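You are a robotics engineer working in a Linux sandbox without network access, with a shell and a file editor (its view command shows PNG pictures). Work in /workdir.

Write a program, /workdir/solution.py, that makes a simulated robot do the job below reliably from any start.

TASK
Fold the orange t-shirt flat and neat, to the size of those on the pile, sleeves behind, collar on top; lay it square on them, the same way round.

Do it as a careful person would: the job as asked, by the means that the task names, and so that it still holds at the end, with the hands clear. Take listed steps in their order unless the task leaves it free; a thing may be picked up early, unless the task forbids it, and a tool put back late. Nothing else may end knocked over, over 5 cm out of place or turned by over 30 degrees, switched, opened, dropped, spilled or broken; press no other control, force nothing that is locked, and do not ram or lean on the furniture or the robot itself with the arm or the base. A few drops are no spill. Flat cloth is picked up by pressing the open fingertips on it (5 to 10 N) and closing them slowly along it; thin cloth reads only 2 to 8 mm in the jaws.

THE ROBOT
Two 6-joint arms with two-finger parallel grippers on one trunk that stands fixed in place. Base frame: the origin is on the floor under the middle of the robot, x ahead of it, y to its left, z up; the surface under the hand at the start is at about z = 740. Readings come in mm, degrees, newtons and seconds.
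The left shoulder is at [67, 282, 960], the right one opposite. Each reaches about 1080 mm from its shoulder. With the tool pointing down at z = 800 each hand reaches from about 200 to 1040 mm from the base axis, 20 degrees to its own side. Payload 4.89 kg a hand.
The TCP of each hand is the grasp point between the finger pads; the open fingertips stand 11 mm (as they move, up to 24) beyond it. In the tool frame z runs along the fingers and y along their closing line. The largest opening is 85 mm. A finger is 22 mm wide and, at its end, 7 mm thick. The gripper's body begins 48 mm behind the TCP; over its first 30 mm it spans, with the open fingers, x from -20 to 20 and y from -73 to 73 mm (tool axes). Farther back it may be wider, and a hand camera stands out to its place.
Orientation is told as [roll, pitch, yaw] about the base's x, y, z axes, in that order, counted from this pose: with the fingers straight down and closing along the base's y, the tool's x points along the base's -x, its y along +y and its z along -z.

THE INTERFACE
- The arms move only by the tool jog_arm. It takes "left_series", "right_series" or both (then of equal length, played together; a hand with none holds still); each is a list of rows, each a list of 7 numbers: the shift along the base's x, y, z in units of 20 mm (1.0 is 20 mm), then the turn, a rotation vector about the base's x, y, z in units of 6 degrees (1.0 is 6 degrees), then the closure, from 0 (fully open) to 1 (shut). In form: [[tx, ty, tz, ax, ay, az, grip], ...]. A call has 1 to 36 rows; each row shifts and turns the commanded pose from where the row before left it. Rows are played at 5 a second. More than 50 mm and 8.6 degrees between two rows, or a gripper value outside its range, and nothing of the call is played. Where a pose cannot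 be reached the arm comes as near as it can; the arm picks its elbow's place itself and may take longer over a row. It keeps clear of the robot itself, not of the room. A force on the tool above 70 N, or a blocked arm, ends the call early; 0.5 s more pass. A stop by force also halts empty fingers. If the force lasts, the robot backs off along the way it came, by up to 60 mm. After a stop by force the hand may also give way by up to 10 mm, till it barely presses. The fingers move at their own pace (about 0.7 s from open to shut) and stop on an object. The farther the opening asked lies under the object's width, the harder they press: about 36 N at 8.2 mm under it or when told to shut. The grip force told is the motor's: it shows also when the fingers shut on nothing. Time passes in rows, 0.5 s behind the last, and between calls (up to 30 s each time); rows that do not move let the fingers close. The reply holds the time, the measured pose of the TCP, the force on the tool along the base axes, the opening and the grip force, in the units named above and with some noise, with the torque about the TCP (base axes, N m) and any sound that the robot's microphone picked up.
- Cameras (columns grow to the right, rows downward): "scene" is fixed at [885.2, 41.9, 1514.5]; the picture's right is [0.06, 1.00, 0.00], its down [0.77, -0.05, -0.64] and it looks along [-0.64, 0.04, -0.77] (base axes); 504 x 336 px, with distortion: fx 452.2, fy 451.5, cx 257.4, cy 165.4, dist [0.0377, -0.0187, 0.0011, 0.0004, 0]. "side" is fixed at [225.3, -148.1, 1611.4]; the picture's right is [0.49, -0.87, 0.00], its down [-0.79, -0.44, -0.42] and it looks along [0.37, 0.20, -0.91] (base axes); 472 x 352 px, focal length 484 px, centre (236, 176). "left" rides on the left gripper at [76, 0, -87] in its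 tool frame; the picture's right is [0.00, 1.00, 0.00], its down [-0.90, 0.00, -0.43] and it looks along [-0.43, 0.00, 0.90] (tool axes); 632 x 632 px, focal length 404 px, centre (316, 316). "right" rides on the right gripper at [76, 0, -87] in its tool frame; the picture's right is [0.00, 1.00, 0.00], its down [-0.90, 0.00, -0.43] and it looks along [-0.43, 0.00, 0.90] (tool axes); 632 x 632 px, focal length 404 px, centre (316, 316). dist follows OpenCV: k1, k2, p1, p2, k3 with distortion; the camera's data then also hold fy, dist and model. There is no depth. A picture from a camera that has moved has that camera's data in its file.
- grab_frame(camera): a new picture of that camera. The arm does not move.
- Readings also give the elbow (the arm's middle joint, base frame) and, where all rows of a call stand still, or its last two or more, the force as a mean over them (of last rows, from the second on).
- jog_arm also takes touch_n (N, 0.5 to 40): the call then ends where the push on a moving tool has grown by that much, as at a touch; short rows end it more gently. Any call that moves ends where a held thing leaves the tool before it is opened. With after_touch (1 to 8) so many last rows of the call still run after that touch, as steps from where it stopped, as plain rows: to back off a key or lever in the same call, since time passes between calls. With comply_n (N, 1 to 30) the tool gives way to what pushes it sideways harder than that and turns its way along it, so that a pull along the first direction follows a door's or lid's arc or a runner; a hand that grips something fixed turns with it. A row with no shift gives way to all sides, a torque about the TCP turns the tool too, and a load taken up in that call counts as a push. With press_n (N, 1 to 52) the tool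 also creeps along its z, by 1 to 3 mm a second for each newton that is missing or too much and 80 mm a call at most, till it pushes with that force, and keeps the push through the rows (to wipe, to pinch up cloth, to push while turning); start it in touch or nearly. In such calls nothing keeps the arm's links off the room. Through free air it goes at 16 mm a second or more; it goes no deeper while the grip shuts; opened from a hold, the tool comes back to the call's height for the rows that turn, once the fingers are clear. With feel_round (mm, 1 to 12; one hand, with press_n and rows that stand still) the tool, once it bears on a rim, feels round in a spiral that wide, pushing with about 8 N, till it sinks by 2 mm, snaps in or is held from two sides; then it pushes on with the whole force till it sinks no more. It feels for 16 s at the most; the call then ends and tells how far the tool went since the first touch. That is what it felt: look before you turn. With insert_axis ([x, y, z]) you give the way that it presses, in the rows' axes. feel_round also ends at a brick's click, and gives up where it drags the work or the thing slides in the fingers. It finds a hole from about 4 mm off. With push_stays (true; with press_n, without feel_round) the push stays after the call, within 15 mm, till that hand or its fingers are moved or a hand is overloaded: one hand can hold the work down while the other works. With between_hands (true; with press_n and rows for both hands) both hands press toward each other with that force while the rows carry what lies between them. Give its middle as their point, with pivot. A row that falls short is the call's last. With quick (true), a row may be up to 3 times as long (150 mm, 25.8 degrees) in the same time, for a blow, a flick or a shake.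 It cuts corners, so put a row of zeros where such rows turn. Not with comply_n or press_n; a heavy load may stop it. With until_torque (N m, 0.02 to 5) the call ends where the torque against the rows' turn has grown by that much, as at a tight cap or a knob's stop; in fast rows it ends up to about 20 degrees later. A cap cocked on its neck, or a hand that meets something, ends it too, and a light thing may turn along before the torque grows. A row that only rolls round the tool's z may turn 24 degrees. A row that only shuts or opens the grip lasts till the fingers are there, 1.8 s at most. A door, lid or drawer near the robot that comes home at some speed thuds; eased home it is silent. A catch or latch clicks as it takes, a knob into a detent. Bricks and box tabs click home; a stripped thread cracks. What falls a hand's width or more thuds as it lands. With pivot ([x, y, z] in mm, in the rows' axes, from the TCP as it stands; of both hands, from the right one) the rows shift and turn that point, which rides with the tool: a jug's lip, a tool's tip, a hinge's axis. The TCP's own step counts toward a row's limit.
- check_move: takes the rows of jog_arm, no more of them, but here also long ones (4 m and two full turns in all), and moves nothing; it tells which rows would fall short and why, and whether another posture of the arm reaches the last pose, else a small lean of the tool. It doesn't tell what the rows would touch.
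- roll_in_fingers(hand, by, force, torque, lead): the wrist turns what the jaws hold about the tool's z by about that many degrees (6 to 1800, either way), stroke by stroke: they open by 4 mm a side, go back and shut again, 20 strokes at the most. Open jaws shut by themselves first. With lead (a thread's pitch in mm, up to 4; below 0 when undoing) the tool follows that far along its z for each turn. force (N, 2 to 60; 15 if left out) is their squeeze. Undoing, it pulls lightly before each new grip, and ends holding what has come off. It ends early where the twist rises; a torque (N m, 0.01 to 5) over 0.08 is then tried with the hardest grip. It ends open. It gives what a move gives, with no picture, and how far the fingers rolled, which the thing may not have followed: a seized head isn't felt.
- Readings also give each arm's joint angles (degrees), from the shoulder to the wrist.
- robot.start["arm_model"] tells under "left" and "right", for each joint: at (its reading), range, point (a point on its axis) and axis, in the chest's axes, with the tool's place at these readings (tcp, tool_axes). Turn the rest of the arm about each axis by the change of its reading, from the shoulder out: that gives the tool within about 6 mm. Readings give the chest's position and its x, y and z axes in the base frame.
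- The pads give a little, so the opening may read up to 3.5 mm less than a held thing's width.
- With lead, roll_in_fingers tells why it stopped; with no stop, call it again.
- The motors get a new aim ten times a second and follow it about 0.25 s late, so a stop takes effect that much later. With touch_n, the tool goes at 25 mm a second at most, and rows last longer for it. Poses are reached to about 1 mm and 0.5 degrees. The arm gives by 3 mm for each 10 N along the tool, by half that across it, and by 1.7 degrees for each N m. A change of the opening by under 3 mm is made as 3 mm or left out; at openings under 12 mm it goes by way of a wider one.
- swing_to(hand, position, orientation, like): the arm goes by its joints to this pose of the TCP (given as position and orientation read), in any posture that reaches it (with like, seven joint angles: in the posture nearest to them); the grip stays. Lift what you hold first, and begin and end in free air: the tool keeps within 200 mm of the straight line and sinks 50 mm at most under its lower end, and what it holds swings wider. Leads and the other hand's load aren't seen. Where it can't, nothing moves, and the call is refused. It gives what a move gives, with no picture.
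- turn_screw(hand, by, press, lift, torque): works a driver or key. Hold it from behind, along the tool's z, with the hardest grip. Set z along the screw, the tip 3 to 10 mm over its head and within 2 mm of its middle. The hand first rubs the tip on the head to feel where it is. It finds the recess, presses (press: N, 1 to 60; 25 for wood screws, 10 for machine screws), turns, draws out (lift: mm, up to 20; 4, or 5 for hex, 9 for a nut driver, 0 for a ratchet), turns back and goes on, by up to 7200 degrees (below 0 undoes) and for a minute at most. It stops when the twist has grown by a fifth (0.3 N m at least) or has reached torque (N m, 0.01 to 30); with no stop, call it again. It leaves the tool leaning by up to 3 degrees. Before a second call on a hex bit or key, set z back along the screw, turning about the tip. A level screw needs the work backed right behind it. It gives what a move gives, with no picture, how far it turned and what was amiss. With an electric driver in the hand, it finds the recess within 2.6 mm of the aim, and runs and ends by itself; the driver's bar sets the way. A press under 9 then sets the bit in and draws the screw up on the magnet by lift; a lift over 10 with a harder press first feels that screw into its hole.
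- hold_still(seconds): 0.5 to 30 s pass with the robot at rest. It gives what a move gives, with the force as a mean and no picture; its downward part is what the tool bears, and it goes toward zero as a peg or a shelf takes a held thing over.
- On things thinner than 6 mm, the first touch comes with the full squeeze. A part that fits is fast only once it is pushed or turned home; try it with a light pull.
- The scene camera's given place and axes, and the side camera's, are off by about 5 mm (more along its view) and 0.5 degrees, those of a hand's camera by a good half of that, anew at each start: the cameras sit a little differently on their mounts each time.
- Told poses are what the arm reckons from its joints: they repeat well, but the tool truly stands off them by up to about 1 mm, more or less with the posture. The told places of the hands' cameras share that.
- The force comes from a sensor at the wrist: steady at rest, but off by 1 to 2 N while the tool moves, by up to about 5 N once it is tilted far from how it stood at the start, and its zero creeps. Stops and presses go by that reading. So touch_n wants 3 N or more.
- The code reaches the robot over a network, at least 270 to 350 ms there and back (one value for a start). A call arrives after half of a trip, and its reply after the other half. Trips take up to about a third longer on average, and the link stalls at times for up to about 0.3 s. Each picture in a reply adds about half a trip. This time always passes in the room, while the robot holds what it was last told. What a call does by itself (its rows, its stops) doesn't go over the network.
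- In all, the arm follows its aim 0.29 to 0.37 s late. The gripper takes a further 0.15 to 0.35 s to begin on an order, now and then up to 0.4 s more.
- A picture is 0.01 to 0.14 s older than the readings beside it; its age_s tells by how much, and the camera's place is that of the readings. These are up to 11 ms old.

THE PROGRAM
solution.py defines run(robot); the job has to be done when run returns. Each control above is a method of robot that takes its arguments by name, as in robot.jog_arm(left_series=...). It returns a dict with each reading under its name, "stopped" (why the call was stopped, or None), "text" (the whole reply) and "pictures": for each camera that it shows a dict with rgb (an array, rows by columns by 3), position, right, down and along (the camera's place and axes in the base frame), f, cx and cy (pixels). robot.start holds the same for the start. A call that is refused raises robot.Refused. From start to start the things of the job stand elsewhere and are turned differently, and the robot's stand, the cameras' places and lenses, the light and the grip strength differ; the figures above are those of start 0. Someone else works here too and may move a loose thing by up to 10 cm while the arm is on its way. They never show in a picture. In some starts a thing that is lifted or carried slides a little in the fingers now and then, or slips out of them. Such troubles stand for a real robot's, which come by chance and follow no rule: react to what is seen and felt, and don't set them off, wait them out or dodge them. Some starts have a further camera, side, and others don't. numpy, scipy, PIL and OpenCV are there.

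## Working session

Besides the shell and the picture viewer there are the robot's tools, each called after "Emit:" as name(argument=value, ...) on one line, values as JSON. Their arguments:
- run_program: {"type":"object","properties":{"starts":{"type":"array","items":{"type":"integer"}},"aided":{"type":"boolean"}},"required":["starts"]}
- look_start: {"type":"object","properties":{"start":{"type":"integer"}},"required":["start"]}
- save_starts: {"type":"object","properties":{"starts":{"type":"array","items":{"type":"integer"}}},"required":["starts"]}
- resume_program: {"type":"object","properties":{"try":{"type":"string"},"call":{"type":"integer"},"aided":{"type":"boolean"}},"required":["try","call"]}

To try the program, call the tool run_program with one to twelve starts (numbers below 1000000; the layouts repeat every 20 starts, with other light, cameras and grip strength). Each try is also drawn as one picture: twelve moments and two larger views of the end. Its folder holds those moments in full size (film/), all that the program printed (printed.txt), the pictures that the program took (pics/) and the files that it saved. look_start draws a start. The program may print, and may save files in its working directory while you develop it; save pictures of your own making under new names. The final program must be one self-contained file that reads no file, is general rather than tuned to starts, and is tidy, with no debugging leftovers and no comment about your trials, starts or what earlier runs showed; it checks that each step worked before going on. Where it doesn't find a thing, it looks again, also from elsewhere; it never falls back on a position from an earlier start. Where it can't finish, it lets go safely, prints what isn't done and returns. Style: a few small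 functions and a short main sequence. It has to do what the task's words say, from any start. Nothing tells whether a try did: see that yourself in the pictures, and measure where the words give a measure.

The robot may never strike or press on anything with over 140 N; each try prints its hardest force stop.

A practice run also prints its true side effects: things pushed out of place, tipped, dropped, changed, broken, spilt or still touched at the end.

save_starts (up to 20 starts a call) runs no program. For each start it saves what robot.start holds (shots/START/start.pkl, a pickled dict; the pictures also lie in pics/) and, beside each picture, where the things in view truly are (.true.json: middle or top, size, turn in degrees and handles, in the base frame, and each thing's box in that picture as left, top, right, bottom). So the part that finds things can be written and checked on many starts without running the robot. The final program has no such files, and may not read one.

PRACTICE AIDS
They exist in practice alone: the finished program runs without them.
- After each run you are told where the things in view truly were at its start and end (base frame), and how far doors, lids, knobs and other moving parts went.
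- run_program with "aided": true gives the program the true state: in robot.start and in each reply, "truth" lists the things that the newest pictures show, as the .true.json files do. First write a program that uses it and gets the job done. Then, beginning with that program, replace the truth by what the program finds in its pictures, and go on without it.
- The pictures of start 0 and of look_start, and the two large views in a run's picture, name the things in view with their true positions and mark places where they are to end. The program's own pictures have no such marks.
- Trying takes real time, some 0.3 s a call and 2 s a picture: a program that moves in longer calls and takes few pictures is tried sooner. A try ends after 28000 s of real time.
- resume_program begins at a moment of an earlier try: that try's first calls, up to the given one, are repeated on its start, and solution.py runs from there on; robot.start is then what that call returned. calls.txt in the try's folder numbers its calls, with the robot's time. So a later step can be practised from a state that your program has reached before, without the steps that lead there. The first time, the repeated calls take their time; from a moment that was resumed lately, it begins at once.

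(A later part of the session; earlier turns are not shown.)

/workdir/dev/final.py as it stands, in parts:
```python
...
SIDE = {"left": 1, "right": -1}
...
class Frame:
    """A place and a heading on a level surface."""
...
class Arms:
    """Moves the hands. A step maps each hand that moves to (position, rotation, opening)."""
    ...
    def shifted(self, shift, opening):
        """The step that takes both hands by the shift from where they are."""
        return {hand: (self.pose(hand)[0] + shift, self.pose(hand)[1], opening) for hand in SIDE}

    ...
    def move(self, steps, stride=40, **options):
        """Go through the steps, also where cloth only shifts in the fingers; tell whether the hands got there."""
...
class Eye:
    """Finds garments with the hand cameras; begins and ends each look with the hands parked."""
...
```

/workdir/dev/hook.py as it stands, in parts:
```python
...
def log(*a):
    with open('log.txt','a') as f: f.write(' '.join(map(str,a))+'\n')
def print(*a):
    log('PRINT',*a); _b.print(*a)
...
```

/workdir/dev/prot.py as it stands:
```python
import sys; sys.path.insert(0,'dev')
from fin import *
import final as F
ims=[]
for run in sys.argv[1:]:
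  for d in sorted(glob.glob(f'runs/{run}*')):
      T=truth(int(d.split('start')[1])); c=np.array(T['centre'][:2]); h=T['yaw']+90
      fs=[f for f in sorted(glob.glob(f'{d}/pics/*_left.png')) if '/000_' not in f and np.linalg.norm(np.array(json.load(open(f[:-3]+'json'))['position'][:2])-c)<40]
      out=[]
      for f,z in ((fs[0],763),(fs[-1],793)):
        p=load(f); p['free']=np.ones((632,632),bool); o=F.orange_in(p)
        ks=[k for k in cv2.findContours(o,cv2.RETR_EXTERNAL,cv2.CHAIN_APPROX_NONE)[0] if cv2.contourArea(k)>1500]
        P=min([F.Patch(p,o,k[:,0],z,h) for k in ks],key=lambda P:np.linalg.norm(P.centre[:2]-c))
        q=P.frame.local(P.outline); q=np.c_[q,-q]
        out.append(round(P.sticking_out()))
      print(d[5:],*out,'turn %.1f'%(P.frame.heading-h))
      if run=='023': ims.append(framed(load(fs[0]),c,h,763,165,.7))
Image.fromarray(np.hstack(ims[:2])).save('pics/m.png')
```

Emit:
run_program(starts=[60,61,63,66,67,68,69,70,71,72,78,79])

```text
start 60: the program ran to its end; ended at 309 s after 95 calls; force stops 0; side effects: none; picture: runs/024_start60/film.png
truly, at the start (base frame, mm): orange t-shirt middle [514.0, 40.0, 742.0], its own corners (two of the hem, then the upper outer ends) [[264.0, -155.0, 742.0], [245.0, 209.0, 743.0], [626.0, 321.0, 743.0], [655.0, -227.0, 743.0]], the middle of its top edge [738.0, 52.0, 742.0], 100% lying open; player knob middle [590.0, -305.0, 748.0], turned -90.0 degrees; player knob middle [660.0, -300.0, 748.0], turned -90.0 degrees; motor pulley middle [570.0, -365.0, 748.0], turned -90.0 degrees; idler wheel middle [565.0, -427.0, 746.0], turned -90.0 degrees; folded orange t-shirt middle [380.0, 397.0, 771.0], turned -89.0 degrees; folded orange t-shirt middle [388.0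, 401.0, 750.0], turned -92.0 degrees; small platter middle [705.0, -435.0, 746.0], turned -80.0 degrees; single adapter middle [560.0, -500.0, 746.0], turned -90.0 degrees
truly, at the end (base frame, mm): orange t-shirt middle [371.0, 398.0, 794.0], its own corners (two of the hem, then the upper outer ends) [[487.0, 433.0, 799.0], [491.0, 344.0, 801.0], [395.0, 426.0, 787.0], [359.0, 358.0, 791.0]], the middle of its top edge [481.0, 401.0, 788.0], 29% lying open; folded orange t-shirt middle [380.0, 397.0, 771.0], turned -89.0 degrees; player knob middle [590.0, -305.0, 748.0], turned -90.0 degrees; folded orange t-shirt middle [388.0, 401.0, 750.0], turned -92.0 degrees; motor pulley middle [570.0, -365.0, 748.0], turned -90.0 degrees; idler wheel middle [565.0, -427.0, 746.0], turned -90.0 degrees; player knob middle [660.0, -300.0, 748.0], turned -90.0 degrees; single adapter middle [560.0, -500.0, 746.0], turned -90.0 degrees; small platter middle [705.0, -435.0, 746.0], turned -80.0 degrees

start 61: the program ran to its end; ended at 328 s after 103 calls; force stops 0; side effects: none; picture: runs/024_start61/film.png
truly, at the start (base frame, mm): orange t-shirt middle [564.0, 140.0, 742.0], its own corners (two of the hem, then the upper outer ends) [[314.0, -55.0, 742.0], [295.0, 309.0, 743.0], [676.0, 421.0, 743.0], [705.0, -127.0, 743.0]], the middle of its top edge [788.0, 152.0, 742.0], 100% lying open; folded orange t-shirt middle [408.0, 487.0, 771.0], turned -90.0 degrees; folded orange t-shirt middle [417.0, 490.0, 750.0], turned -93.0 degrees; player knob middle [640.0, -205.0, 748.0], turned -90.0 degrees; player knob middle [710.0, -200.0, 748.0], turned -90.0 degrees; motor pulley middle [620.0, -265.0, 748.0], turned -90.0 degrees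; idler wheel middle [615.0, -327.0, 746.0], turned -90.0 degrees
truly, at the end (base frame, mm): orange t-shirt middle [414.0, 485.0, 793.0], its own corners (two of the hem, then the upper outer ends) [[534.0, 529.0, 801.0], [540.0, 447.0, 795.0], [441.0, 527.0, 788.0], [400.0, 454.0, 797.0]], the middle of its top edge [522.0, 481.0, 788.0], 27% lying open; motor pulley middle [620.0, -265.0, 748.0], turned -90.0 degrees; idler wheel middle [615.0, -327.0, 746.0], turned -90.0 degrees; player knob middle [640.0, -205.0, 748.0], turned -90.0 degrees; folded orange t-shirt middle [408.0, 487.0, 771.0], turned -90.0 degrees; single adapter middle [610.0, -400.0, 746.0], turned -90.0 degrees; folded orange t-shirt middle [417.0, 490.0, 750.0], turned -93.0 degrees; player knob middle [710.0, -200.0, 748.0], turned -90.0 degrees; small platter middle [755.0, -335.0, 746.0], turned -80.0 degrees

start 63: the program ran to its end; ended at 299 s after 95 calls; force stops 0; side effects: none; picture: runs/024_start63/film.png
truly, at the start (base frame, mm): orange t-shirt middle [514.0, 40.0, 742.0], its own corners (two of the hem, then the upper outer ends) [[264.0, -155.0, 742.0], [245.0, 209.0, 743.0], [626.0, 321.0, 743.0], [655.0, -227.0, 743.0]], the middle of its top edge [738.0, 52.0, 742.0], 100% lying open; folded orange t-shirt middle [395.0, 400.0, 771.0], turned -88.0 degrees; player knob middle [660.0, -300.0, 748.0], turned -90.0 degrees; player knob middle [590.0, -305.0, 748.0], turned -90.0 degrees; folded orange t-shirt middle [403.0, 405.0, 750.0], turned -91.0 degrees; motor pulley middle [570.0, -365.0, 748.0], turned -90.0 degrees; idler wheel middle [565.0, -427.0, 746.0], turned -90.0 degrees; small platter middle [705.0, -435.0, 746.0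], turned -80.0 degrees; single adapter middle [560.0, -500.0, 746.0], turned -90.0 degrees
truly, at the end (base frame, mm): orange t-shirt middle [382.0, 401.0, 793.0], its own corners (two of the hem, then the upper outer ends) [[497.0, 433.0, 797.0], [505.0, 358.0, 801.0], [404.0, 441.0, 787.0], [373.0, 359.0, 793.0]], the middle of its top edge [496.0, 408.0, 790.0], 28% lying open; folded orange t-shirt middle [395.0, 400.0, 771.0], turned -88.0 degrees; player knob middle [590.0, -305.0, 748.0], turned -90.0 degrees; folded orange t-shirt middle [403.0, 405.0, 750.0], turned -91.0 degrees; motor pulley middle [570.0, -365.0, 748.0], turned -90.0 degrees; idler wheel middle [565.0, -427.0, 746.0], turned -90.0 degrees; player knob middle [660.0, -300.0, 748.0], turned -90.0 degrees; single adapter middle [560.0, -500.0, 746.0], turned -90.0 degrees; small platter middle [705.0, -435.0, 746.0], turned -80.0 degrees

start 66: the program ran to its end; ended at 297 s after 95 calls; force stops 0; side effects: none; picture: runs/024_start66/film.png
truly, at the start (base frame, mm): orange t-shirt middle [514.0, 41.0, 742.0], its own corners (two of the hem, then the upper outer ends) [[264.0, -155.0, 742.0], [245.0, 209.0, 743.0], [626.0, 322.0, 743.0], [655.0, -227.0, 743.0]], the middle of its top edge [738.0, 52.0, 742.0], 100% lying open; player knob middle [590.0, -305.0, 748.0], turned -90.0 degrees; player knob middle [660.0, -300.0, 748.0], turned -90.0 degrees; motor pulley middle [570.0, -365.0, 748.0], turned -90.0 degrees; folded orange t-shirt middle [362.0, 366.0, 771.0], turned -85.0 degrees; folded orange t-shirt middle [374.0, 374.0, 750.0], turned -88.0 degrees; idler wheel middle [565.0, -427.0, 746.0], turned -90.0 degrees; small platter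 middle [705.0, -435.0, 746.0], turned -80.0 degrees; single adapter middle [560.0, -500.0, 746.0], turned -90.0 degrees
truly, at the end (base frame, mm): orange t-shirt middle [353.0, 363.0, 793.0], its own corners (two of the hem, then the upper outer ends) [[468.0, 414.0, 792.0], [486.0, 328.0, 794.0], [361.0, 410.0, 788.0], [343.0, 322.0, 802.0]], the middle of its top edge [465.0, 371.0, 787.0], 28% lying open; folded orange t-shirt middle [362.0, 366.0, 771.0], turned -85.0 degrees; folded orange t-shirt middle [374.0, 374.0, 750.0], turned -88.0 degrees; player knob middle [590.0, -305.0, 748.0], turned -90.0 degrees; motor pulley middle [570.0, -365.0, 748.0], turned -90.0 degrees; idler wheel middle [565.0, -427.0, 746.0], turned -90.0 degrees; player knob middle [660.0, -300.0, 748.0], turned -90.0 degrees; single adapter middle [560.0, -500.0, 746.0], turned -90.0 degrees; small platter middle [705.0, -435.0, 746.0], turned -80.0 degrees

start 67: the program ran to its end; ended at 308 s after 95 calls; force stops 0; side effects: none; picture: runs/024_start67/film.png
truly, at the start (base frame, mm): orange t-shirt middle [514.0, 40.0, 742.0], its own corners (two of the hem, then the upper outer ends) [[264.0, -155.0, 742.0], [245.0, 209.0, 743.0], [626.0, 321.0, 743.0], [655.0, -227.0, 743.0]], the middle of its top edge [738.0, 52.0, 742.0], 100% lying open; player knob middle [590.0, -305.0, 748.0], turned -90.0 degrees; player knob middle [660.0, -300.0, 748.0], turned -90.0 degrees; motor pulley middle [570.0, -365.0, 748.0], turned -90.0 degrees; idler wheel middle [565.0, -427.0, 746.0], turned -90.0 degrees; small platter middle [705.0, -435.0, 746.0], turned -80.0 degrees; single adapter middle [560.0, -500.0, 746.0], turned -90.0 degrees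; folded orange t-shirt middle [400.0, 406.0, 771.0], turned -85.0 degrees; folded orange t-shirt middle [412.0, 414.0, 750.0], turned -88.0 degrees
truly, at the end (base frame, mm): orange t-shirt middle [391.0, 407.0, 793.0], its own corners (two of the hem, then the upper outer ends) [[507.0, 453.0, 792.0], [514.0, 371.0, 796.0], [415.0, 452.0, 789.0], [389.0, 368.0, 800.0]], the middle of its top edge [501.0, 418.0, 789.0], 28% lying open; folded orange t-shirt middle [400.0, 406.0, 771.0], turned -85.0 degrees; player knob middle [590.0, -305.0, 748.0], turned -90.0 degrees; folded orange t-shirt middle [412.0, 414.0, 750.0], turned -88.0 degrees; motor pulley middle [570.0, -365.0, 748.0], turned -90.0 degrees; idler wheel middle [565.0, -427.0, 746.0], turned -90.0 degrees; player knob middle [660.0, -300.0, 748.0], turned -90.0 degrees; single adapter middle [560.0, -500.0, 746.0], turned -90.0 degrees; small platter middle [705.0, -435.0, 746.0], turned -80.0 degrees

start 68: the program ran to its end; ended at 298 s after 95 calls; force stops 0; side effects: none; picture: runs/024_start68/film.png
truly, at the start (base frame, mm): orange t-shirt middle [514.0, 40.0, 742.0], its own corners (two of the hem, then the upper outer ends) [[264.0, -155.0, 742.0], [245.0, 209.0, 743.0], [626.0, 321.0, 743.0], [655.0, -227.0, 743.0]], the middle of its top edge [738.0, 52.0, 742.0], 100% lying open; player knob middle [660.0, -300.0, 748.0], turned -90.0 degrees; folded orange t-shirt middle [373.0, 404.0, 771.0], turned -87.0 degrees; player knob middle [590.0, -305.0, 748.0], turned -90.0 degrees; folded orange t-shirt middle [383.0, 411.0, 750.0], turned -89.0 degrees; motor pulley middle [570.0, -365.0, 748.0], turned -90.0 degrees; idler wheel middle [565.0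, -427.0, 746.0], turned -90.0 degrees; small platter middle [705.0, -435.0, 746.0], turned -80.0 degrees; single adapter middle [560.0, -500.0, 746.0], turned -90.0 degrees
truly, at the end (base frame, mm): orange t-shirt middle [364.0, 406.0, 794.0], its own corners (two of the hem, then the upper outer ends) [[477.0, 447.0, 795.0], [488.0, 368.0, 792.0], [386.0, 443.0, 788.0], [347.0, 371.0, 791.0]], the middle of its top edge [470.0, 415.0, 787.0], 28% lying open; folded orange t-shirt middle [373.0, 404.0, 771.0], turned -87.0 degrees; player knob middle [590.0, -305.0, 748.0], turned -90.0 degrees; motor pulley middle [570.0, -365.0, 748.0], turned -90.0 degrees; folded orange t-shirt middle [383.0, 411.0, 750.0], turned -89.0 degrees; idler wheel middle [565.0, -427.0, 746.0], turned -90.0 degrees; player knob middle [660.0, -300.0, 748.0], turned -90.0 degrees; single adapter middle [560.0, -500.0, 746.0], turned -90.0 degrees; small platter middle [705.0, -435.0, 746.0], turned -80.0 degrees

start 69: the program ran to its end; ended at 299 s after 97 calls; force stops 0; side effects: none; picture: runs/024_start69/film.png
truly, at the start (base frame, mm): orange t-shirt middle [514.0, 40.0, 742.0], its own corners (two of the hem, then the upper outer ends) [[264.0, -155.0, 742.0], [245.0, 209.0, 743.0], [626.0, 321.0, 743.0], [655.0, -227.0, 743.0]], the middle of its top edge [738.0, 52.0, 742.0], 100% lying open; player knob middle [590.0, -305.0, 748.0], turned -90.0 degrees; player knob middle [660.0, -300.0, 748.0], turned -90.0 degrees; motor pulley middle [570.0, -365.0, 748.0], turned -90.0 degrees; folded orange t-shirt middle [364.0, 390.0, 771.0], turned -90.0 degrees; folded orange t-shirt middle [373.0, 393.0, 750.0], turned -92.0 degrees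; idler wheel middle [565.0, -427.0, 746.0], turned -90.0 degrees; small platter middle [705.0, -435.0, 746.0], turned -80.0 degrees; single adapter middle [560.0, -500.0, 746.0], turned -90.0 degrees
truly, at the end (base frame, mm): orange t-shirt middle [379.0, 399.0, 792.0], its own corners (two of the hem, then the upper outer ends) [[503.0, 421.0, 776.0], [489.0, 329.0, 798.0], [409.0, 430.0, 787.0], [351.0, 363.0, 793.0]], the middle of its top edge [495.0, 391.0, 780.0], 28% lying open; folded orange t-shirt middle [364.0, 390.0, 771.0], turned -90.0 degrees; player knob middle [590.0, -305.0, 748.0], turned -90.0 degrees; folded orange t-shirt middle [373.0, 393.0, 750.0], turned -92.0 degrees; motor pulley middle [570.0, -365.0, 748.0], turned -90.0 degrees; idler wheel middle [565.0, -427.0, 746.0], turned -90.0 degrees; player knob middle [660.0, -300.0, 748.0], turned -90.0 degrees; single adapter middle [560.0, -500.0, 746.0], turned -90.0 degrees; small platter middle [705.0, -435.0, 746.0], turned -80.0 degrees
Not done: the shirt does not match the pile's size and edges

start 70: the program ran to its end; ended at 293 s after 92 calls; force stops 0; side effects: none; picture: runs/024_start70/film.png
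truly, at the start (base frame, mm): orange t-shirt middle [514.0, 40.0, 742.0], its own corners (two of the hem, then the upper outer ends) [[264.0, -155.0, 742.0], [245.0, 209.0, 743.0], [626.0, 321.0, 743.0], [655.0, -227.0, 743.0]], the middle of its top edge [738.0, 52.0, 742.0], 100% lying open; folded orange t-shirt middle [379.0, 393.0, 771.0], turned -85.0 degrees; player knob middle [660.0, -300.0, 748.0], turned -90.0 degrees; player knob middle [590.0, -305.0, 748.0], turned -90.0 degrees; folded orange t-shirt middle [391.0, 401.0, 750.0], turned -88.0 degrees; motor pulley middle [570.0, -365.0, 748.0], turned -90.0 degrees; idler wheel middle [565.0, -427.0, 746.0], turned -90.0 degrees; small platter middle [705.0, -435.0, 746.0], turned -80.0 degrees
truly, at the end (base frame, mm): orange t-shirt middle [377.0, 391.0, 793.0], its own corners (two of the hem, then the upper outer ends) [[488.0, 434.0, 800.0], [504.0, 346.0, 797.0], [375.0, 434.0, 787.0], [362.0, 350.0, 792.0]], the middle of its top edge [488.0, 407.0, 789.0], 29% lying open; folded orange t-shirt middle [379.0, 393.0, 771.0], turned -85.0 degrees; player knob middle [590.0, -305.0, 748.0], turned -90.0 degrees; folded orange t-shirt middle [391.0, 401.0, 750.0], turned -88.0 degrees; motor pulley middle [570.0, -365.0, 748.0], turned -90.0 degrees; idler wheel middle [565.0, -427.0, 746.0], turned -90.0 degrees; player knob middle [660.0, -300.0, 748.0], turned -90.0 degrees; single adapter middle [560.0, -500.0, 746.0], turned -90.0 degrees; small platter middle [705.0, -435.0, 746.0], turned -80.0 degrees

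start 71: the program ran to its end; ended at 291 s after 92 calls; force stops 0; side effects: none; picture: runs/024_start71/film.png
truly, at the start (base frame, mm): orange t-shirt middle [514.0, 40.0, 742.0], its own corners (two of the hem, then the upper outer ends) [[264.0, -155.0, 742.0], [245.0, 209.0, 743.0], [626.0, 321.0, 743.0], [655.0, -227.0, 743.0]], the middle of its top edge [738.0, 52.0, 742.0], 100% lying open; folded orange t-shirt middle [381.0, 402.0, 771.0], turned -81.0 degrees; player knob middle [590.0, -305.0, 748.0], turned -90.0 degrees; folded orange t-shirt middle [393.0, 414.0, 750.0], turned -84.0 degrees; player knob middle [660.0, -300.0, 748.0], turned -90.0 degrees; motor pulley middle [570.0, -365.0, 748.0], turned -90.0 degrees; idler wheel middle [565.0, -427.0, 746.0], turned -90.0 degrees
truly, at the end (base frame, mm): orange t-shirt middle [384.0, 400.0, 793.0], its own corners (two of the hem, then the upper outer ends) [[498.0, 455.0, 789.0], [513.0, 377.0, 796.0], [404.0, 445.0, 789.0], [378.0, 364.0, 802.0]], the middle of its top edge [494.0, 414.0, 788.0], 28% lying open; folded orange t-shirt middle [381.0, 402.0, 771.0], turned -81.0 degrees; player knob middle [590.0, -305.0, 748.0], turned -90.0 degrees; folded orange t-shirt middle [393.0, 414.0, 750.0], turned -84.0 degrees; motor pulley middle [570.0, -365.0, 748.0], turned -90.0 degrees; idler wheel middle [565.0, -427.0, 746.0], turned -90.0 degrees; player knob middle [660.0, -300.0, 748.0], turned -90.0 degrees; single adapter middle [560.0, -500.0, 746.0], turned -90.0 degrees; small platter middle [705.0, -435.0, 746.0], turned -80.0 degrees

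start 72: the program ran to its end; ended at 333 s after 104 calls; force stops 0; side effects: none; picture: runs/024_start72/film.png
truly, at the start (base frame, mm): orange t-shirt middle [564.0, 40.0, 742.0], its own corners (two of the hem, then the upper outer ends) [[314.0, -155.0, 742.0], [295.0, 209.0, 743.0], [676.0, 321.0, 743.0], [705.0, -227.0, 743.0]], the middle of its top edge [788.0, 52.0, 742.0], 100% lying open; folded orange t-shirt middle [419.0, 415.0, 771.0], turned -95.0 degrees; player knob middle [640.0, -305.0, 748.0], turned -90.0 degrees; folded orange t-shirt middle [428.0, 413.0, 750.0], turned -98.0 degrees; motor pulley middle [620.0, -365.0, 748.0], turned -90.0 degrees; player knob middle [710.0, -300.0, 748.0], turned -90.0 degrees; idler wheel middle [615.0, -427.0, 746.0], turned -90.0 degrees
truly, at the end (base frame, mm): orange t-shirt middle [401.0, 421.0, 792.0], its own corners (two of the hem, then the upper outer ends) [[531.0, 442.0, 792.0], [512.0, 359.0, 797.0], [422.0, 471.0, 791.0], [400.0, 377.0, 798.0]], the middle of its top edge [512.0, 402.0, 787.0], 28% lying open; folded orange t-shirt middle [419.0, 415.0, 771.0], turned -95.0 degrees; folded orange t-shirt middle [428.0, 413.0, 750.0], turned -98.0 degrees; player knob middle [640.0, -305.0, 748.0], turned -90.0 degrees; motor pulley middle [620.0, -365.0, 748.0], turned -90.0 degrees; idler wheel middle [615.0, -427.0, 746.0], turned -90.0 degrees; player knob middle [710.0, -300.0, 748.0], turned -90.0 degrees; single adapter middle [610.0, -500.0, 746.0], turned -90.0 degrees; small platter middle [755.0, -435.0, 746.0], turned -80.0 degrees

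start 78: the program ran to its end; ended at 332 s after 102 calls; force stops 0; side effects: none; picture: runs/024_start78/film.png
truly, at the start (base frame, mm): orange t-shirt middle [564.0, 40.0, 742.0], its own corners (two of the hem, then the upper outer ends) [[314.0, -155.0, 742.0], [295.0, 209.0, 743.0], [676.0, 321.0, 743.0], [705.0, -227.0, 743.0]], the middle of its top edge [788.0, 52.0, 742.0], 100% lying open; folded orange t-shirt middle [430.0, 402.0, 771.0], turned -89.0 degrees; folded orange t-shirt middle [439.0, 407.0, 750.0], turned -91.0 degrees; player knob middle [640.0, -305.0, 748.0], turned -90.0 degrees; motor pulley middle [620.0, -365.0, 748.0], turned -90.0 degrees; player knob middle [710.0, -300.0, 748.0], turned -90.0 degrees; idler wheel middle [615.0, -427.0, 746.0], turned -90.0 degrees; single adapter middle [610.0, -500.0, 746.0], turned -90.0 degrees; small platter middle [755.0, -435.0, 746.0], turned -80.0 degrees
truly, at the end (base frame, mm): orange t-shirt middle [422.0, 400.0, 793.0], its own corners (two of the hem, then the upper outer ends) [[544.0, 455.0, 795.0], [542.0, 364.0, 801.0], [444.0, 452.0, 789.0], [417.0, 356.0, 795.0]], the middle of its top edge [532.0, 407.0, 787.0], 27% lying open; folded orange t-shirt middle [430.0, 402.0, 771.0], turned -89.0 degrees; player knob middle [640.0, -305.0, 748.0], turned -90.0 degrees; motor pulley middle [620.0, -365.0, 748.0], turned -90.0 degrees; idler wheel middle [615.0, -427.0, 746.0], turned -90.0 degrees; player knob middle [710.0, -300.0, 748.0], turned -90.0 degrees; single adapter middle [610.0, -500.0, 746.0], turned -90.0 degrees; small platter middle [755.0, -435.0, 746.0], turned -80.0 degrees

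start 79: the program ran to its end; ended at 299 s after 95 calls; force stops 0; side effects: none; picture: runs/024_start79/film.png
truly, at the start (base frame, mm): orange t-shirt middle [514.0, 40.0, 742.0], its own corners (two of the hem, then the upper outer ends) [[264.0, -155.0, 742.0], [245.0, 209.0, 743.0], [626.0, 321.0, 743.0], [655.0, -227.0, 743.0]], the middle of its top edge [738.0, 52.0, 742.0], 100% lying open; player knob middle [590.0, -305.0, 748.0], turned -90.0 degrees; folded orange t-shirt middle [392.0, 405.0, 771.0], turned -85.0 degrees; player knob middle [660.0, -300.0, 748.0], turned -90.0 degrees; folded orange t-shirt middle [405.0, 414.0, 750.0], turned -87.0 degrees; motor pulley middle [570.0, -365.0, 748.0], turned -90.0 degrees; idler wheel middle [565.0, -427.0, 746.0], turned -90.0 degrees; small platter middle [705.0, -435.0, 746.0], turned -80.0 degrees
truly, at the end (base frame, mm): orange t-shirt middle [389.0, 402.0, 792.0], its own corners (two of the hem, then the upper outer ends) [[507.0, 450.0, 792.0], [517.0, 372.0, 799.0], [413.0, 452.0, 791.0], [393.0, 361.0, 795.0]], the middle of its top edge [500.0, 413.0, 787.0], 28% lying open; folded orange t-shirt middle [392.0, 405.0, 771.0], turned -85.0 degrees; player knob middle [590.0, -305.0, 748.0], turned -90.0 degrees; folded orange t-shirt middle [405.0, 414.0, 750.0], turned -87.0 degrees; motor pulley middle [570.0, -365.0, 748.0], turned -90.0 degrees; idler wheel middle [565.0, -427.0, 746.0], turned -90.0 degrees; player knob middle [660.0, -300.0, 748.0], turned -90.0 degrees; single adapter middle [560.0, -500.0, 746.0], turned -90.0 degrees; small platter middle [705.0, -435.0, 746.0], turned -80.0 degrees
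```

```bash
cd /workdir; python3 dev/fin.py 024 4 0.9; python3 dev/prot.py 024; tail -22 runs/024_start69/calls.txt | cut -c1-260
```

```text
024_start60 size 244 x 221 edges beyond pile: fold -3 collar 2 right 1 left 5
024_start61 size 248 x 216 edges beyond pile: fold -9 collar 12 right 0 left 1
024_start63 size 245 x 223 edges beyond pile: fold 1 collar -0 right 5 left 4
024_start66 size 240 x 216 edges beyond pile: fold -4 collar -0 right 2 left -1
024_start67 size 239 x 218 edges beyond pile: fold -2 collar -3 right -1 left 4
024_start68 size 242 x 222 edges beyond pile: fold -3 collar 1 right 3 left 4
024_start69 size 262 x 236 edges beyond pile: fold -10 collar 28 right -1 left 22
024_start70 size 244 x 222 edges beyond pile: fold -10 collar 10 right 6 left 1
024_start71 size 241 x 217 edges beyond pile: fold -10 collar 7 right 3 left -1
024_start72 size 250 x 226 edges beyond pile: fold 14 collar -8 right -1 left 12
024_start78 size 246 x 222 edges beyond pile: fold -3 collar 4 right 9 left -2
024_start79 size 246 x 221 edges beyond pile: fold -6 collar 8 right 6 left 1
024_start60 5 6 turn -0.8
024_start61 5 6 turn -1.0
024_start63 5 7 turn 1.2
024_start66 5 4 turn 0.8
024_start67 5 5 turn -0.8
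024_start68 5 6 turn 0.2
024_start69 5 16 turn -5.0
024_start70 5 8 turn -0.2
024_start71 5 5 turn 0.0
024_start72 5 7 turn -4.2
024_start78 4 7 turn 2.0
024_start79 5 8 turn 1.0
76 226.3 s jog_arm
77 231.1 s jog_arm
78 235.0 s jog_arm
79 235.3 s grab_frame
80 240.6 s jog_arm
81 244.5 s jog_arm
82 244.8 s grab_frame
83 249.3 s jog_arm
84 256.2 s jog_arm
85 263.2 s jog_arm
86 264.5 s jog_arm
87 266.1 s jog_arm
88 266.5 s grab_frame
89 267.0 s grab_frame
90 275.2 s jog_arm
91 278.7 s jog_arm
92 285.2 s jog_arm
93 289.1 s jog_arm
94 289.4 s grab_frame
95 293.9 s jog_arm
96 296.9 s jog_arm
97 299.2 s jog_armTraceback (most recent call last):
  File "/workdir/dev/prot.py", line 18, in <module>
    Image.fromarray(np.hstack(ims[:2])).save('pics/m.png')
                    ~~~~~~~~~^^^^^^^^^
    return _nx.concatenate(arrs, 1, dtype=dtype, casting=casting)
           ~~~~~~~~~~~~~~~^^^^^^^^^^^^^^^^^^^^^^^^^^^^^^^^^^^^^^^
ValueError: need at least one array to concatenate
```

View /workdir/pics/m.png

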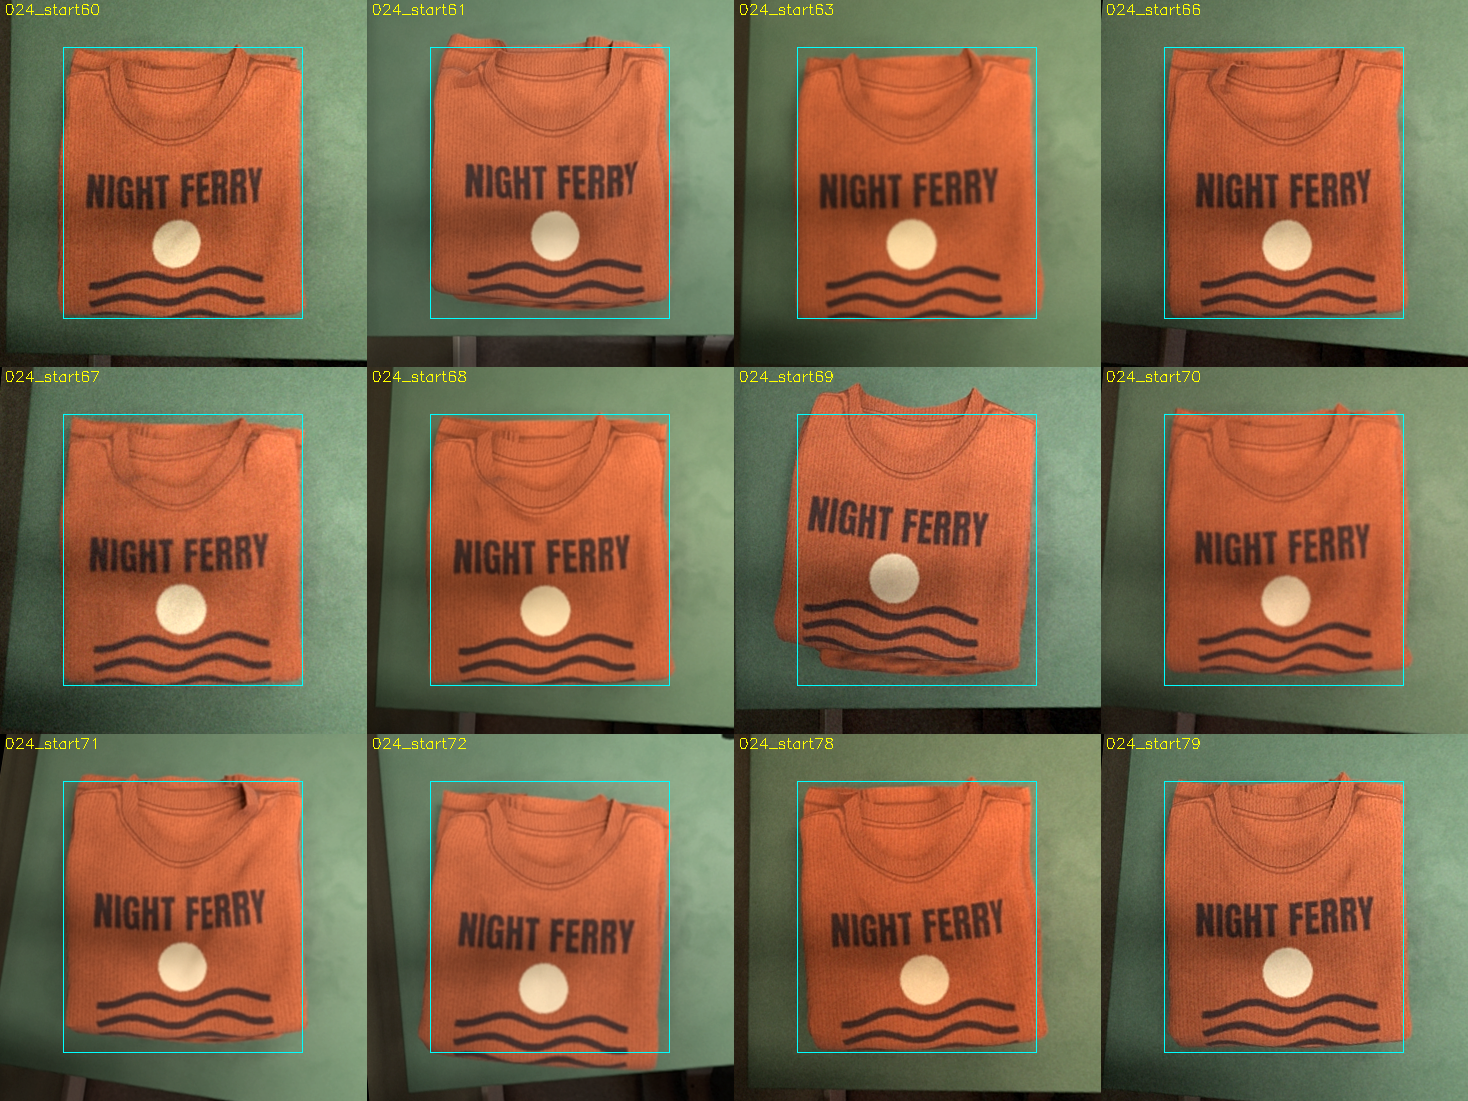

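```bash
cd /workdir; ls runs/024_start69 runs/024_start69/film; ls runs/024_start69/pics | grep png | tail -12; cat dev/extra.py dev/hook.py; cat dev/vis.py | head -40
```

```text
runs/024_start69:
calls.txt
film
film.png
pics
printed.txt
solution.py

runs/024_start69/film:
00_0s.png
01_23s.png
02_45s.png
03_60s.png
04_85s.png
05_110s.png
06_134s.png
07_161s.png
08_197s.png
09_221s.png
10_263s.png
11_299s.png
044_left.png
048_left.png
052_left.png
066_left.png
079_left.png
092_left.png
096_left.png
105_left.png
108_left.png
116_left.png
117_right.png
123_left.png


# ---- DEV EXTRA
def views(arms,eye,pile,top):
    for x in (-50,50): eye.look(pile.frame,top,close=True,shift=(x,-20,-90))
    R=rotation(0,-36,90); cam=pile.frame.at(0,-360,180)
    arms.move([{'right':(np.array([450,-100,980]),rotation(0,0,90),85)},{'right':(cam-R.apply(CAMERA_ON_HAND),R,85)}]); arms.robot.grab_frame(camera='right'); arms.park()
_check=check_result
def check_result(eye,pile,top):
    try: _check(eye,pile,top)
    finally: views(eye.arms,eye,pile,top)
_find=Eye.find
def _f(self,*a,**k):
    import inspect
    p=_find(self,*a,**k); key={'fold_side':'SIDE','draw_closer':'DRAW','fold_across':'CROSS','turn_round':'PACK','lay_on_pile':'LAY','check_result':'LAID'}.get(inspect.stack()[1].function)
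    if key: log(key,I(p.frame.origin),'%.1f'%p.frame.heading,'%.0f x %.0f'%(p.length,p.width))
    return p
Eye.find=_f


# ---- DEV HOOK
import time as _time, builtins as _b
def log(*a):
    with open('log.txt','a') as f: f.write(' '.join(map(str,a))+'\n')
def print(*a):
    log('PRINT',*a); _b.print(*a)
def I(v): return '('+' '.join('%.0f'%x for x in v)+')'
class _Spy:
    def __init__(s,r): s.r=r; s.start=r.start; s.Refused=r.Refused; s.n=0; s.t0=_time.time()
    def __getattr__(s,name):
        def f(**kw):
            L=getattr(s.r,name)(**kw); s.n+=1
            import inspect
            who='/'.join([x.function for x in inspect.stack()[1:9] if x.function not in('move','go','<module>','<lambda>','run','_run') and 'solution' in x.filename][:2])
            if name=='jog_arm':
                log('%d %s t=%.1f r=%.0f'%(s.n,who,L['t'],_time.time()-s.t0),' | '.join('%s %s %s F%s w%.1f g%.0f'%(h[0],I(L[h+'_position']),I(L[h+'_orientation']),I(L[h+'_ft_force']),L[h+'_width'],L[h+'_grasp_force']) for h in SIDE if h+'_series' in kw),('STOP '+L['stopped'][:120]) if L['stopped'] else '')
            elif name=='grab_frame':
                T=[t for t in L.get('truth',None) or [] if t['name']=='orange t-shirt']
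                log('%d %s pic %s'%(s.n,who,kw['camera']),*(['truth c',I(T[0]['centre']),'top',T[0]['top_z'],'own',*map(I,T[0]['own_corners']),'neck',I(T[0]['neck'])] if T else []))
            else: log('%d %s %s'%(s.n,name,L['text'][:200]))
            return L
        return f
_run=run
def run(robot): _run(_Spy(robot))
import json,glob,numpy as np,cv2
from PIL import Image
def load(f):
    f=glob.glob(f)[0]
    p=json.load(open(f.replace('.png','.json'))); p={k:(np.array(v) if isinstance(v,list) else v) for k,v in p.items()}
    p['rgb']=np.array(Image.open(f).convert('RGB')); return p
def ortho(p,z,x0,x1,y0,y1,s=1.0):
    """rows: x from x1 down to x0 ; cols: y from y1 to y0 (as seen by the robot)"""
    X,Y=np.meshgrid(np.arange(x1,x0,-s),np.arange(y1,y0,-s),indexing='ij')
    d=np.stack([X,Y,np.full_like(X,z,dtype=float)],-1)-p['position']
    a=d@p['along']; u=p['cx']+p['f']*(d@p['right'])/a; v=p['cy']+p['f']*(d@p['down'])/a
    return cv2.remap(p['rgb'],(u-.5).astype('f4'),(v-.5).astype('f4'),cv2.INTER_CUBIC)
def grid(im,x0,x1,y0,y1,s=1.0,g=50):
    im=im.copy(); o=im.copy()
    for x in range(int(np.ceil(x0/g))*g,int(x1),g):
        r=int((x1-x)/s); cv2.line(o,(0,r),(im.shape[1],r),(255,255,255),1)
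    for y in range(int(np.ceil(y0/g))*g,int(y1),g):
        c=int((y1-y)/s); cv2.line(o,(c,0),(c,im.shape[0]),(255,255,255),1)
    im=cv2.addWeighted(im,.8,o,.2,0)
    for x in range(int(np.ceil(x0/g))*g,int(x1),g): cv2.putText(im,str(x),(0,int((x1-x)/s)),0,.35,(255,255,0))
    for y in range(int(np.ceil(y0/g))*g,int(y1),g): cv2.putText(im,str(y),(int((y1-y)/s),10),0,.35,(255,255,0))
    return im
```

View /workdir/runs/024_start69/film.png

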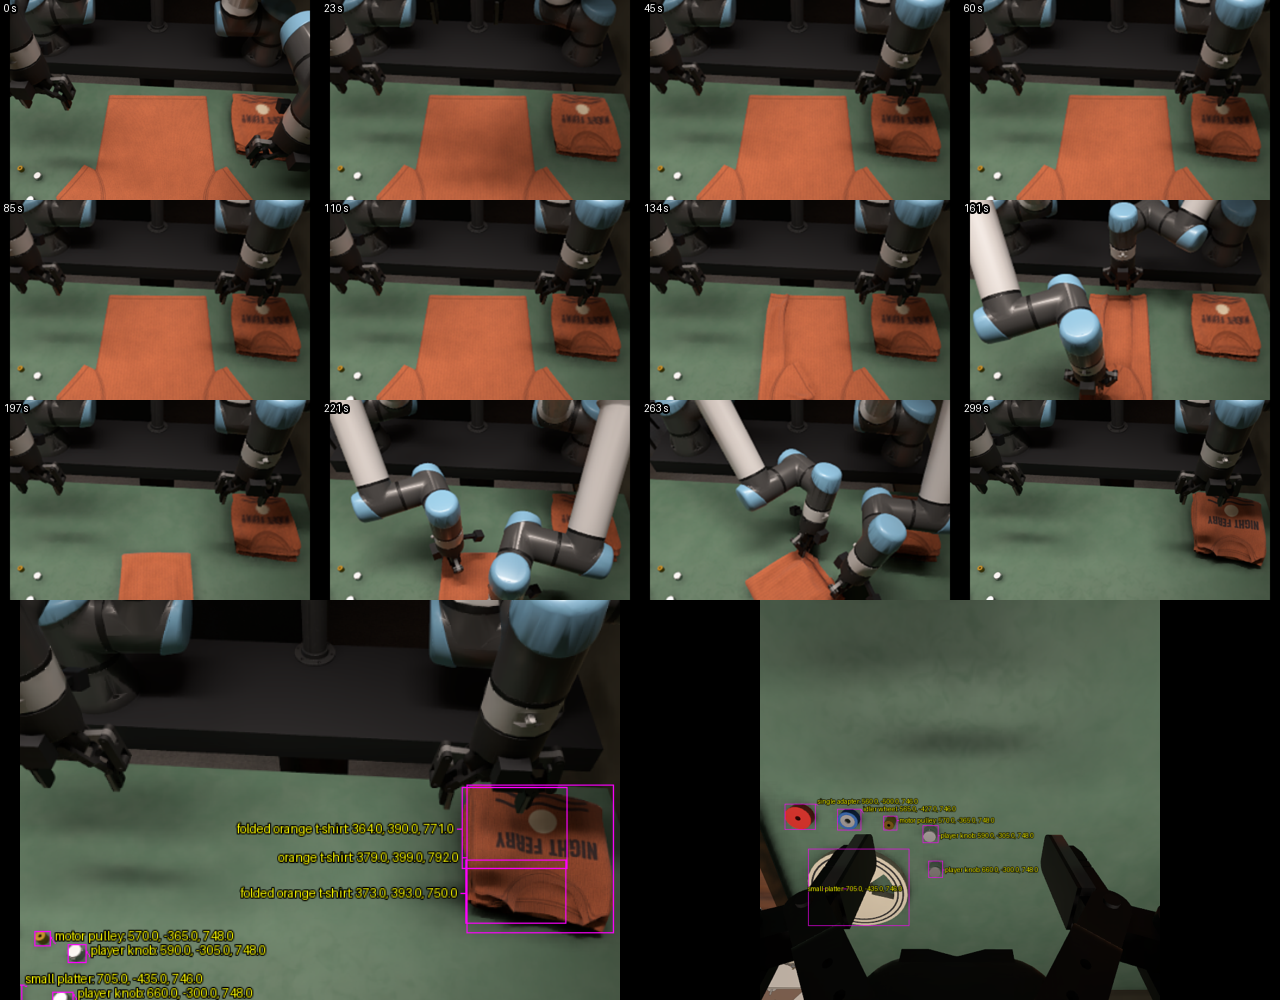

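```bash
cd /workdir; cat > dev/t7.py <<'E'


def run(robot):
    arms = Arms(robot); eye = Eye(arms); arms.opening = dict.fromkeys(SIDE, 0)
    log('START', robot.start['text'][:900])
    def pics():
        for c in ('scene', 'left', 'right'): robot.grab_frame(camera=c)
    pics()
    frame = Frame((364, 390), -1, 773)
    arms.move([arms.shifted(0, 26)] * 2); pics()
    arms.move([arms.shifted(frame.axes.apply((35, 0, 0)), 26)], stride=20); pics()
    arms.move([arms.shifted(frame.axes.apply((35, 0, 0)), 26)], stride=20); pics()
    arms.move([arms.shifted(frame.axes.apply((10, 0, 50)), 26)], stride=20); pics()
E
cat dev/final.py dev/t7.py dev/hook.py > solution.py
```

```text
(no output)
```

Emit:
resume_program(try="024_start69", call=91, aided=true)

```text
start 69: the program ran to its end; ended at 292 s after 19 calls; force stops 0; side effects: none; picture: runs/025_start69/film.png
truly, at the start (base frame, mm): orange t-shirt middle [514.0, 40.0, 742.0], its own corners (two of the hem, then the upper outer ends) [[264.0, -155.0, 742.0], [245.0, 209.0, 743.0], [626.0, 321.0, 743.0], [655.0, -227.0, 743.0]], the middle of its top edge [738.0, 52.0, 742.0], 100% lying open; player knob middle [590.0, -305.0, 748.0], turned -90.0 degrees; player knob middle [660.0, -300.0, 748.0], turned -90.0 degrees; motor pulley middle [570.0, -365.0, 748.0], turned -90.0 degrees; folded orange t-shirt middle [364.0, 390.0, 771.0], turned -90.0 degrees; folded orange t-shirt middle [373.0, 393.0, 750.0], turned -92.0 degrees; idler wheel middle [565.0, -427.0, 746.0], turned -90.0 degrees; small platter middle [705.0, -435.0, 746.0], turned -80.0 degrees; single adapter middle [560.0, -500.0, 746.0], turned -90.0 degrees
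truly, at the end (base frame, mm): orange t-shirt middle [379.0, 399.0, 792.0], its own corners (two of the hem, then the upper outer ends) [[503.0, 421.0, 776.0], [489.0, 329.0, 798.0], [409.0, 430.0, 787.0], [351.0, 363.0, 793.0]], the middle of its top edge [495.0, 391.0, 780.0], 28% lying open; folded orange t-shirt middle [364.0, 390.0, 771.0], turned -90.0 degrees; folded orange t-shirt middle [373.0, 393.0, 750.0], turned -92.0 degrees
```

```bash
cd /workdir; cp dev/final.py solution.py; cat runs/025_start69/log.txt | cut -c1-330; python3 - <<'E'
import glob
from PIL import Image
import numpy as np
fs=sorted(glob.glob('runs/025_start69/pics/*.png')); print([f.split('/')[-1] for f in fs])
E
```

```text
START t: 278.7
left_position: [497.5, 458.6, 872.2]
left_orientation: [0.2, 15.7, -90.5]
left_ft_force: [-0.2, 0.4, -0.6]
left_moment: [-0.03, -0.03, -0.02]
left_width: 26.1
left_grasp_force: 0.1
left_joint angles: [-14.3, 6.3, 0.0, 130.3, 140.8, 105.2, -105.4]
left_elbow: [107.0, 425.1, 1382.0]
right_position: [494.4, 299.3, 872.1]
right_orientation: [-0.2, -24.1, 89.6]
right_ft_force: [-0.6, -0.4, -1.2]
right_moment: [0.1, -0.07, -0.01]
right_width: 26.5
right_grasp_force: 0.0
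right_joint angles: [44.9, 46.3, 0.0, 72.9, 137.0, 73.4, -42.1]
right_elbow: [273.1, -197.9, 1254.0]
left joints allow a turn about the tool's z of: [70.0, -280.0]
right joints allow a turn about the tool's z of: [210.0, -130.0]
chest position: [0.1, -0.1, 959.8]
chest axes: [[1.0, 0.0, -0.0001], [0.0, 1.0, -0.0001], [0.0001, 0.0001, 1.0]]
1 pics pic scene truth c (379 399 792) top 813.0 own (503 421 776) (489 329 798) (409 430 787) (351 363 793) neck (495 391 780)
2 pics pic left truth c (379 399 792) top 813.0 own (503 421 776) (489 329 798) (409 430 787) (351 363 793) neck (495 391 780)
3 pics pic right truth c (379 399 792) top 813.0 own (503 421 776) (489 329 798) (409 430 787) (351 363 793) neck (495 391 780)
4  t=281.5 r=9 l (497 459 872) (0 16 -90) F(-0 0 -0) w26.1 g0 | r (494 299 872) (-0 -24 90) F(-1 -0 -1) w26.5 g0 
5 pics pic scene truth c (379 399 792) top 813.0 own (503 421 776) (489 329 798) (409 430 787) (351 363 793) neck (495 391 780)
6 pics pic left truth c (379 399 792) top 813.0 own (503 421 776) (489 329 798) (409 430 787) (351 363 793) neck (495 391 780)
7 pics pic right truth c (379 399 792) top 813.0 own (503 421 776) (489 329 798) (409 430 787) (351 363 793) neck (495 391 780)
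8  t=284.3 r=13 l (533 458 872) (0 16 -90) F(-0 0 -0) w26.1 g0 | r (529 299 872) (-0 -24 90) F(-1 -0 -0) w26.5 g0 
9 pics pic scene truth c (379 399 792) top 813.0 own (503 421 776) (489 329 798) (409 430 787) (351 363 793) neck (495 391 780)
10 pics pic left truth c (379 399 792) top 813.0 own (503 421 776) (489 329 798) (409 430 787) (351 363 793) neck (495 391 780)
11 pics pic right truth c (379 399 792) top 813.0 own (503 421 776) (489 329 798) (409 430 787) (351 363 793) neck (495 391 780)
12  t=287.1 r=16 l (567 457 872) (0 16 -90) F(-1 -0 -0) w26.1 g0 | r (564 298 872) (-0 -24 90) F(-0 -0 -0) w26.5 g0 
13 pics pic scene truth c (379 399 792) top 813.0 own (503 421 776) (489 329 798) (409 430 787) (351 363 793) neck (495 391 780)
14 pics pic left truth c (379 399 792) top 813.0 own (503 421 776) (489 329 798) (409 430 787) (351 363 793) neck (495 391 780)
15 pics pic right truth c (379 399 792) top 813.0 own (503 421 776) (489 329 798) (409 430 787) (351 363 793) neck (495 391 780)
16  t=290.0 r=20 l (577 456 923) (0 16 -90) F(-0 0 -0) w26.1 g0 | r (575 298 922) (-0 -24 90) F(-0 -0 -0) w26.5 g0 
17 pics pic scene truth c (379 399 792) top 813.0 own (503 421 776) (489 329 798) (409 430 787) (351 363 793) neck (495 391 780)
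18 pics pic left truth c (379 399 792) top 813.0 own (503 421 776) (489 329 798) (409 430 787) (351 363 793) neck (495 391 780)
19 pics pic right truth c (379 399 792) top 813.0 own (503 421 776) (489 329 798) (409 430 787) (351 363 793) neck (495 391 780)
['122_scene.png', '123_left.png', '124_right.png', '126_scene.png', '127_left.png', '128_right.png', '130_scene.png', '131_left.png', '132_right.png', '134_scene.png', '135_left.png', '136_right.png', '138_scene.png', '139_left.png', '140_right.png']
```

```bash
cd /workdir; cat dev/final.py dev/t7.py dev/hook.py > solution.py
```

```text
(no output)
```

Emit:
resume_program(try="024_start69", call=90, aided=true)

```text
start 69: the program ran to its end; ended at 289 s after 19 calls; force stops 0; side effects: none; picture: runs/026_start69/film.png
truly, at the start (base frame, mm): orange t-shirt middle [514.0, 40.0, 742.0], its own corners (two of the hem, then the upper outer ends) [[264.0, -155.0, 742.0], [245.0, 209.0, 743.0], [626.0, 321.0, 743.0], [655.0, -227.0, 743.0]], the middle of its top edge [738.0, 52.0, 742.0], 100% lying open; player knob middle [590.0, -305.0, 748.0], turned -90.0 degrees; player knob middle [660.0, -300.0, 748.0], turned -90.0 degrees; motor pulley middle [570.0, -365.0, 748.0], turned -90.0 degrees; folded orange t-shirt middle [364.0, 390.0, 771.0], turned -90.0 degrees; folded orange t-shirt middle [373.0, 393.0, 750.0], turned -92.0 degrees; idler wheel middle [565.0, -427.0, 746.0], turned -90.0 degrees; small platter middle [705.0, -435.0, 746.0], turned -80.0 degrees; single adapter middle [560.0, -500.0, 746.0], turned -90.0 degrees
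truly, at the end (base frame, mm): orange t-shirt middle [378.0, 399.0, 792.0], its own corners (two of the hem, then the upper outer ends) [[503.0, 420.0, 777.0], [488.0, 327.0, 798.0], [408.0, 429.0, 787.0], [350.0, 364.0, 793.0]], the middle of its top edge [494.0, 390.0, 780.0], 28% lying open; folded orange t-shirt middle [364.0, 390.0, 771.0], turned -90.0 degrees; folded orange t-shirt middle [373.0, 393.0, 750.0], turned -92.0 degrees
```

```bash
cd /workdir; cp dev/final.py solution.py; grep -v -e "pic left" -e "pic right" -e joint -e elbow -e chest runs/026_start69/log.txt | cut -c1-330; python3 - <<'E'
import glob
from PIL import Image
import numpy as np
fs=sorted(glob.glob('runs/026_start69/pics/*.png'))
def L(f): 
    im=Image.open(f).convert('RGB')
    if 'scene' in f: im=im.crop((304,100,504,300))
    return np.array(im.resize((420,420)))
Image.fromarray(np.vstack([np.hstack([L(f) for f in fs[i:i+3]]) for i in (0,6)])).save('pics/m.png')
E
```

```text
START t: 275.2
left_position: [417.4, 458.7, 823.0]
left_orientation: [0.1, 15.7, -90.5]
left_ft_force: [0.4, -2.2, 3.3]
left_moment: [-0.06, 0.08, -0.02]
left_width: 6.6
left_grasp_force: 29.7
right_position: [414.6, 299.8, 822.6]
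right_orientation: [0.4, -24.1, 89.4]
right_ft_force: [0.1, 0.3, 0.2]
right_moment: [0.03, 0.04, -0.01]
right_width: 7.0
right_grasp_force: 23.2
1 pics pic scene truth c (343 393 795) top 838.0 own (407 427 817) (407 329 832) (379 426 787) (324 355 792) neck (408 398 807)
4  t=278.8 r=24 l (417 459 822) (0 16 -90) F(0 0 -0) w26.1 g0 | r (414 300 822) (-0 -24 90) F(-0 0 -0) w26.5 g0 
5 pics pic scene truth c (344 393 796) top 839.0 own (418 423 825) (421 332 834) (378 425 787) (323 355 792) neck (411 395 815)
8  t=281.6 r=39 l (452 458 822) (0 16 -90) F(-1 -0 -0) w26.1 g0 | r (449 300 822) (-0 -24 90) F(-1 -0 -0) w26.5 g0 
9 pics pic scene truth c (355 394 794) top 830.0 own (456 420 814) (461 337 814) (384 426 787) (330 356 792) neck (446 392 803)
12  t=284.5 r=56 l (487 458 823) (0 16 -90) F(-0 0 0) w26.1 g0 | r (484 300 822) (-0 -24 90) F(-0 -0 0) w26.5 g0 
13 pics pic scene truth c (378 399 793) top 823.0 own (490 418 808) (486 328 801) (408 429 787) (350 364 792) neck (477 391 802)
16  t=287.5 r=72 l (497 458 872) (0 16 -90) F(0 0 -0) w26.1 g0 | r (494 299 871) (-0 -24 90) F(-0 -0 -1) w26.5 g0 
17 pics pic scene truth c (378 399 792) top 813.0 own (503 420 777) (488 327 798) (408 429 787) (350 364 793) neck (494 390 780)
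```

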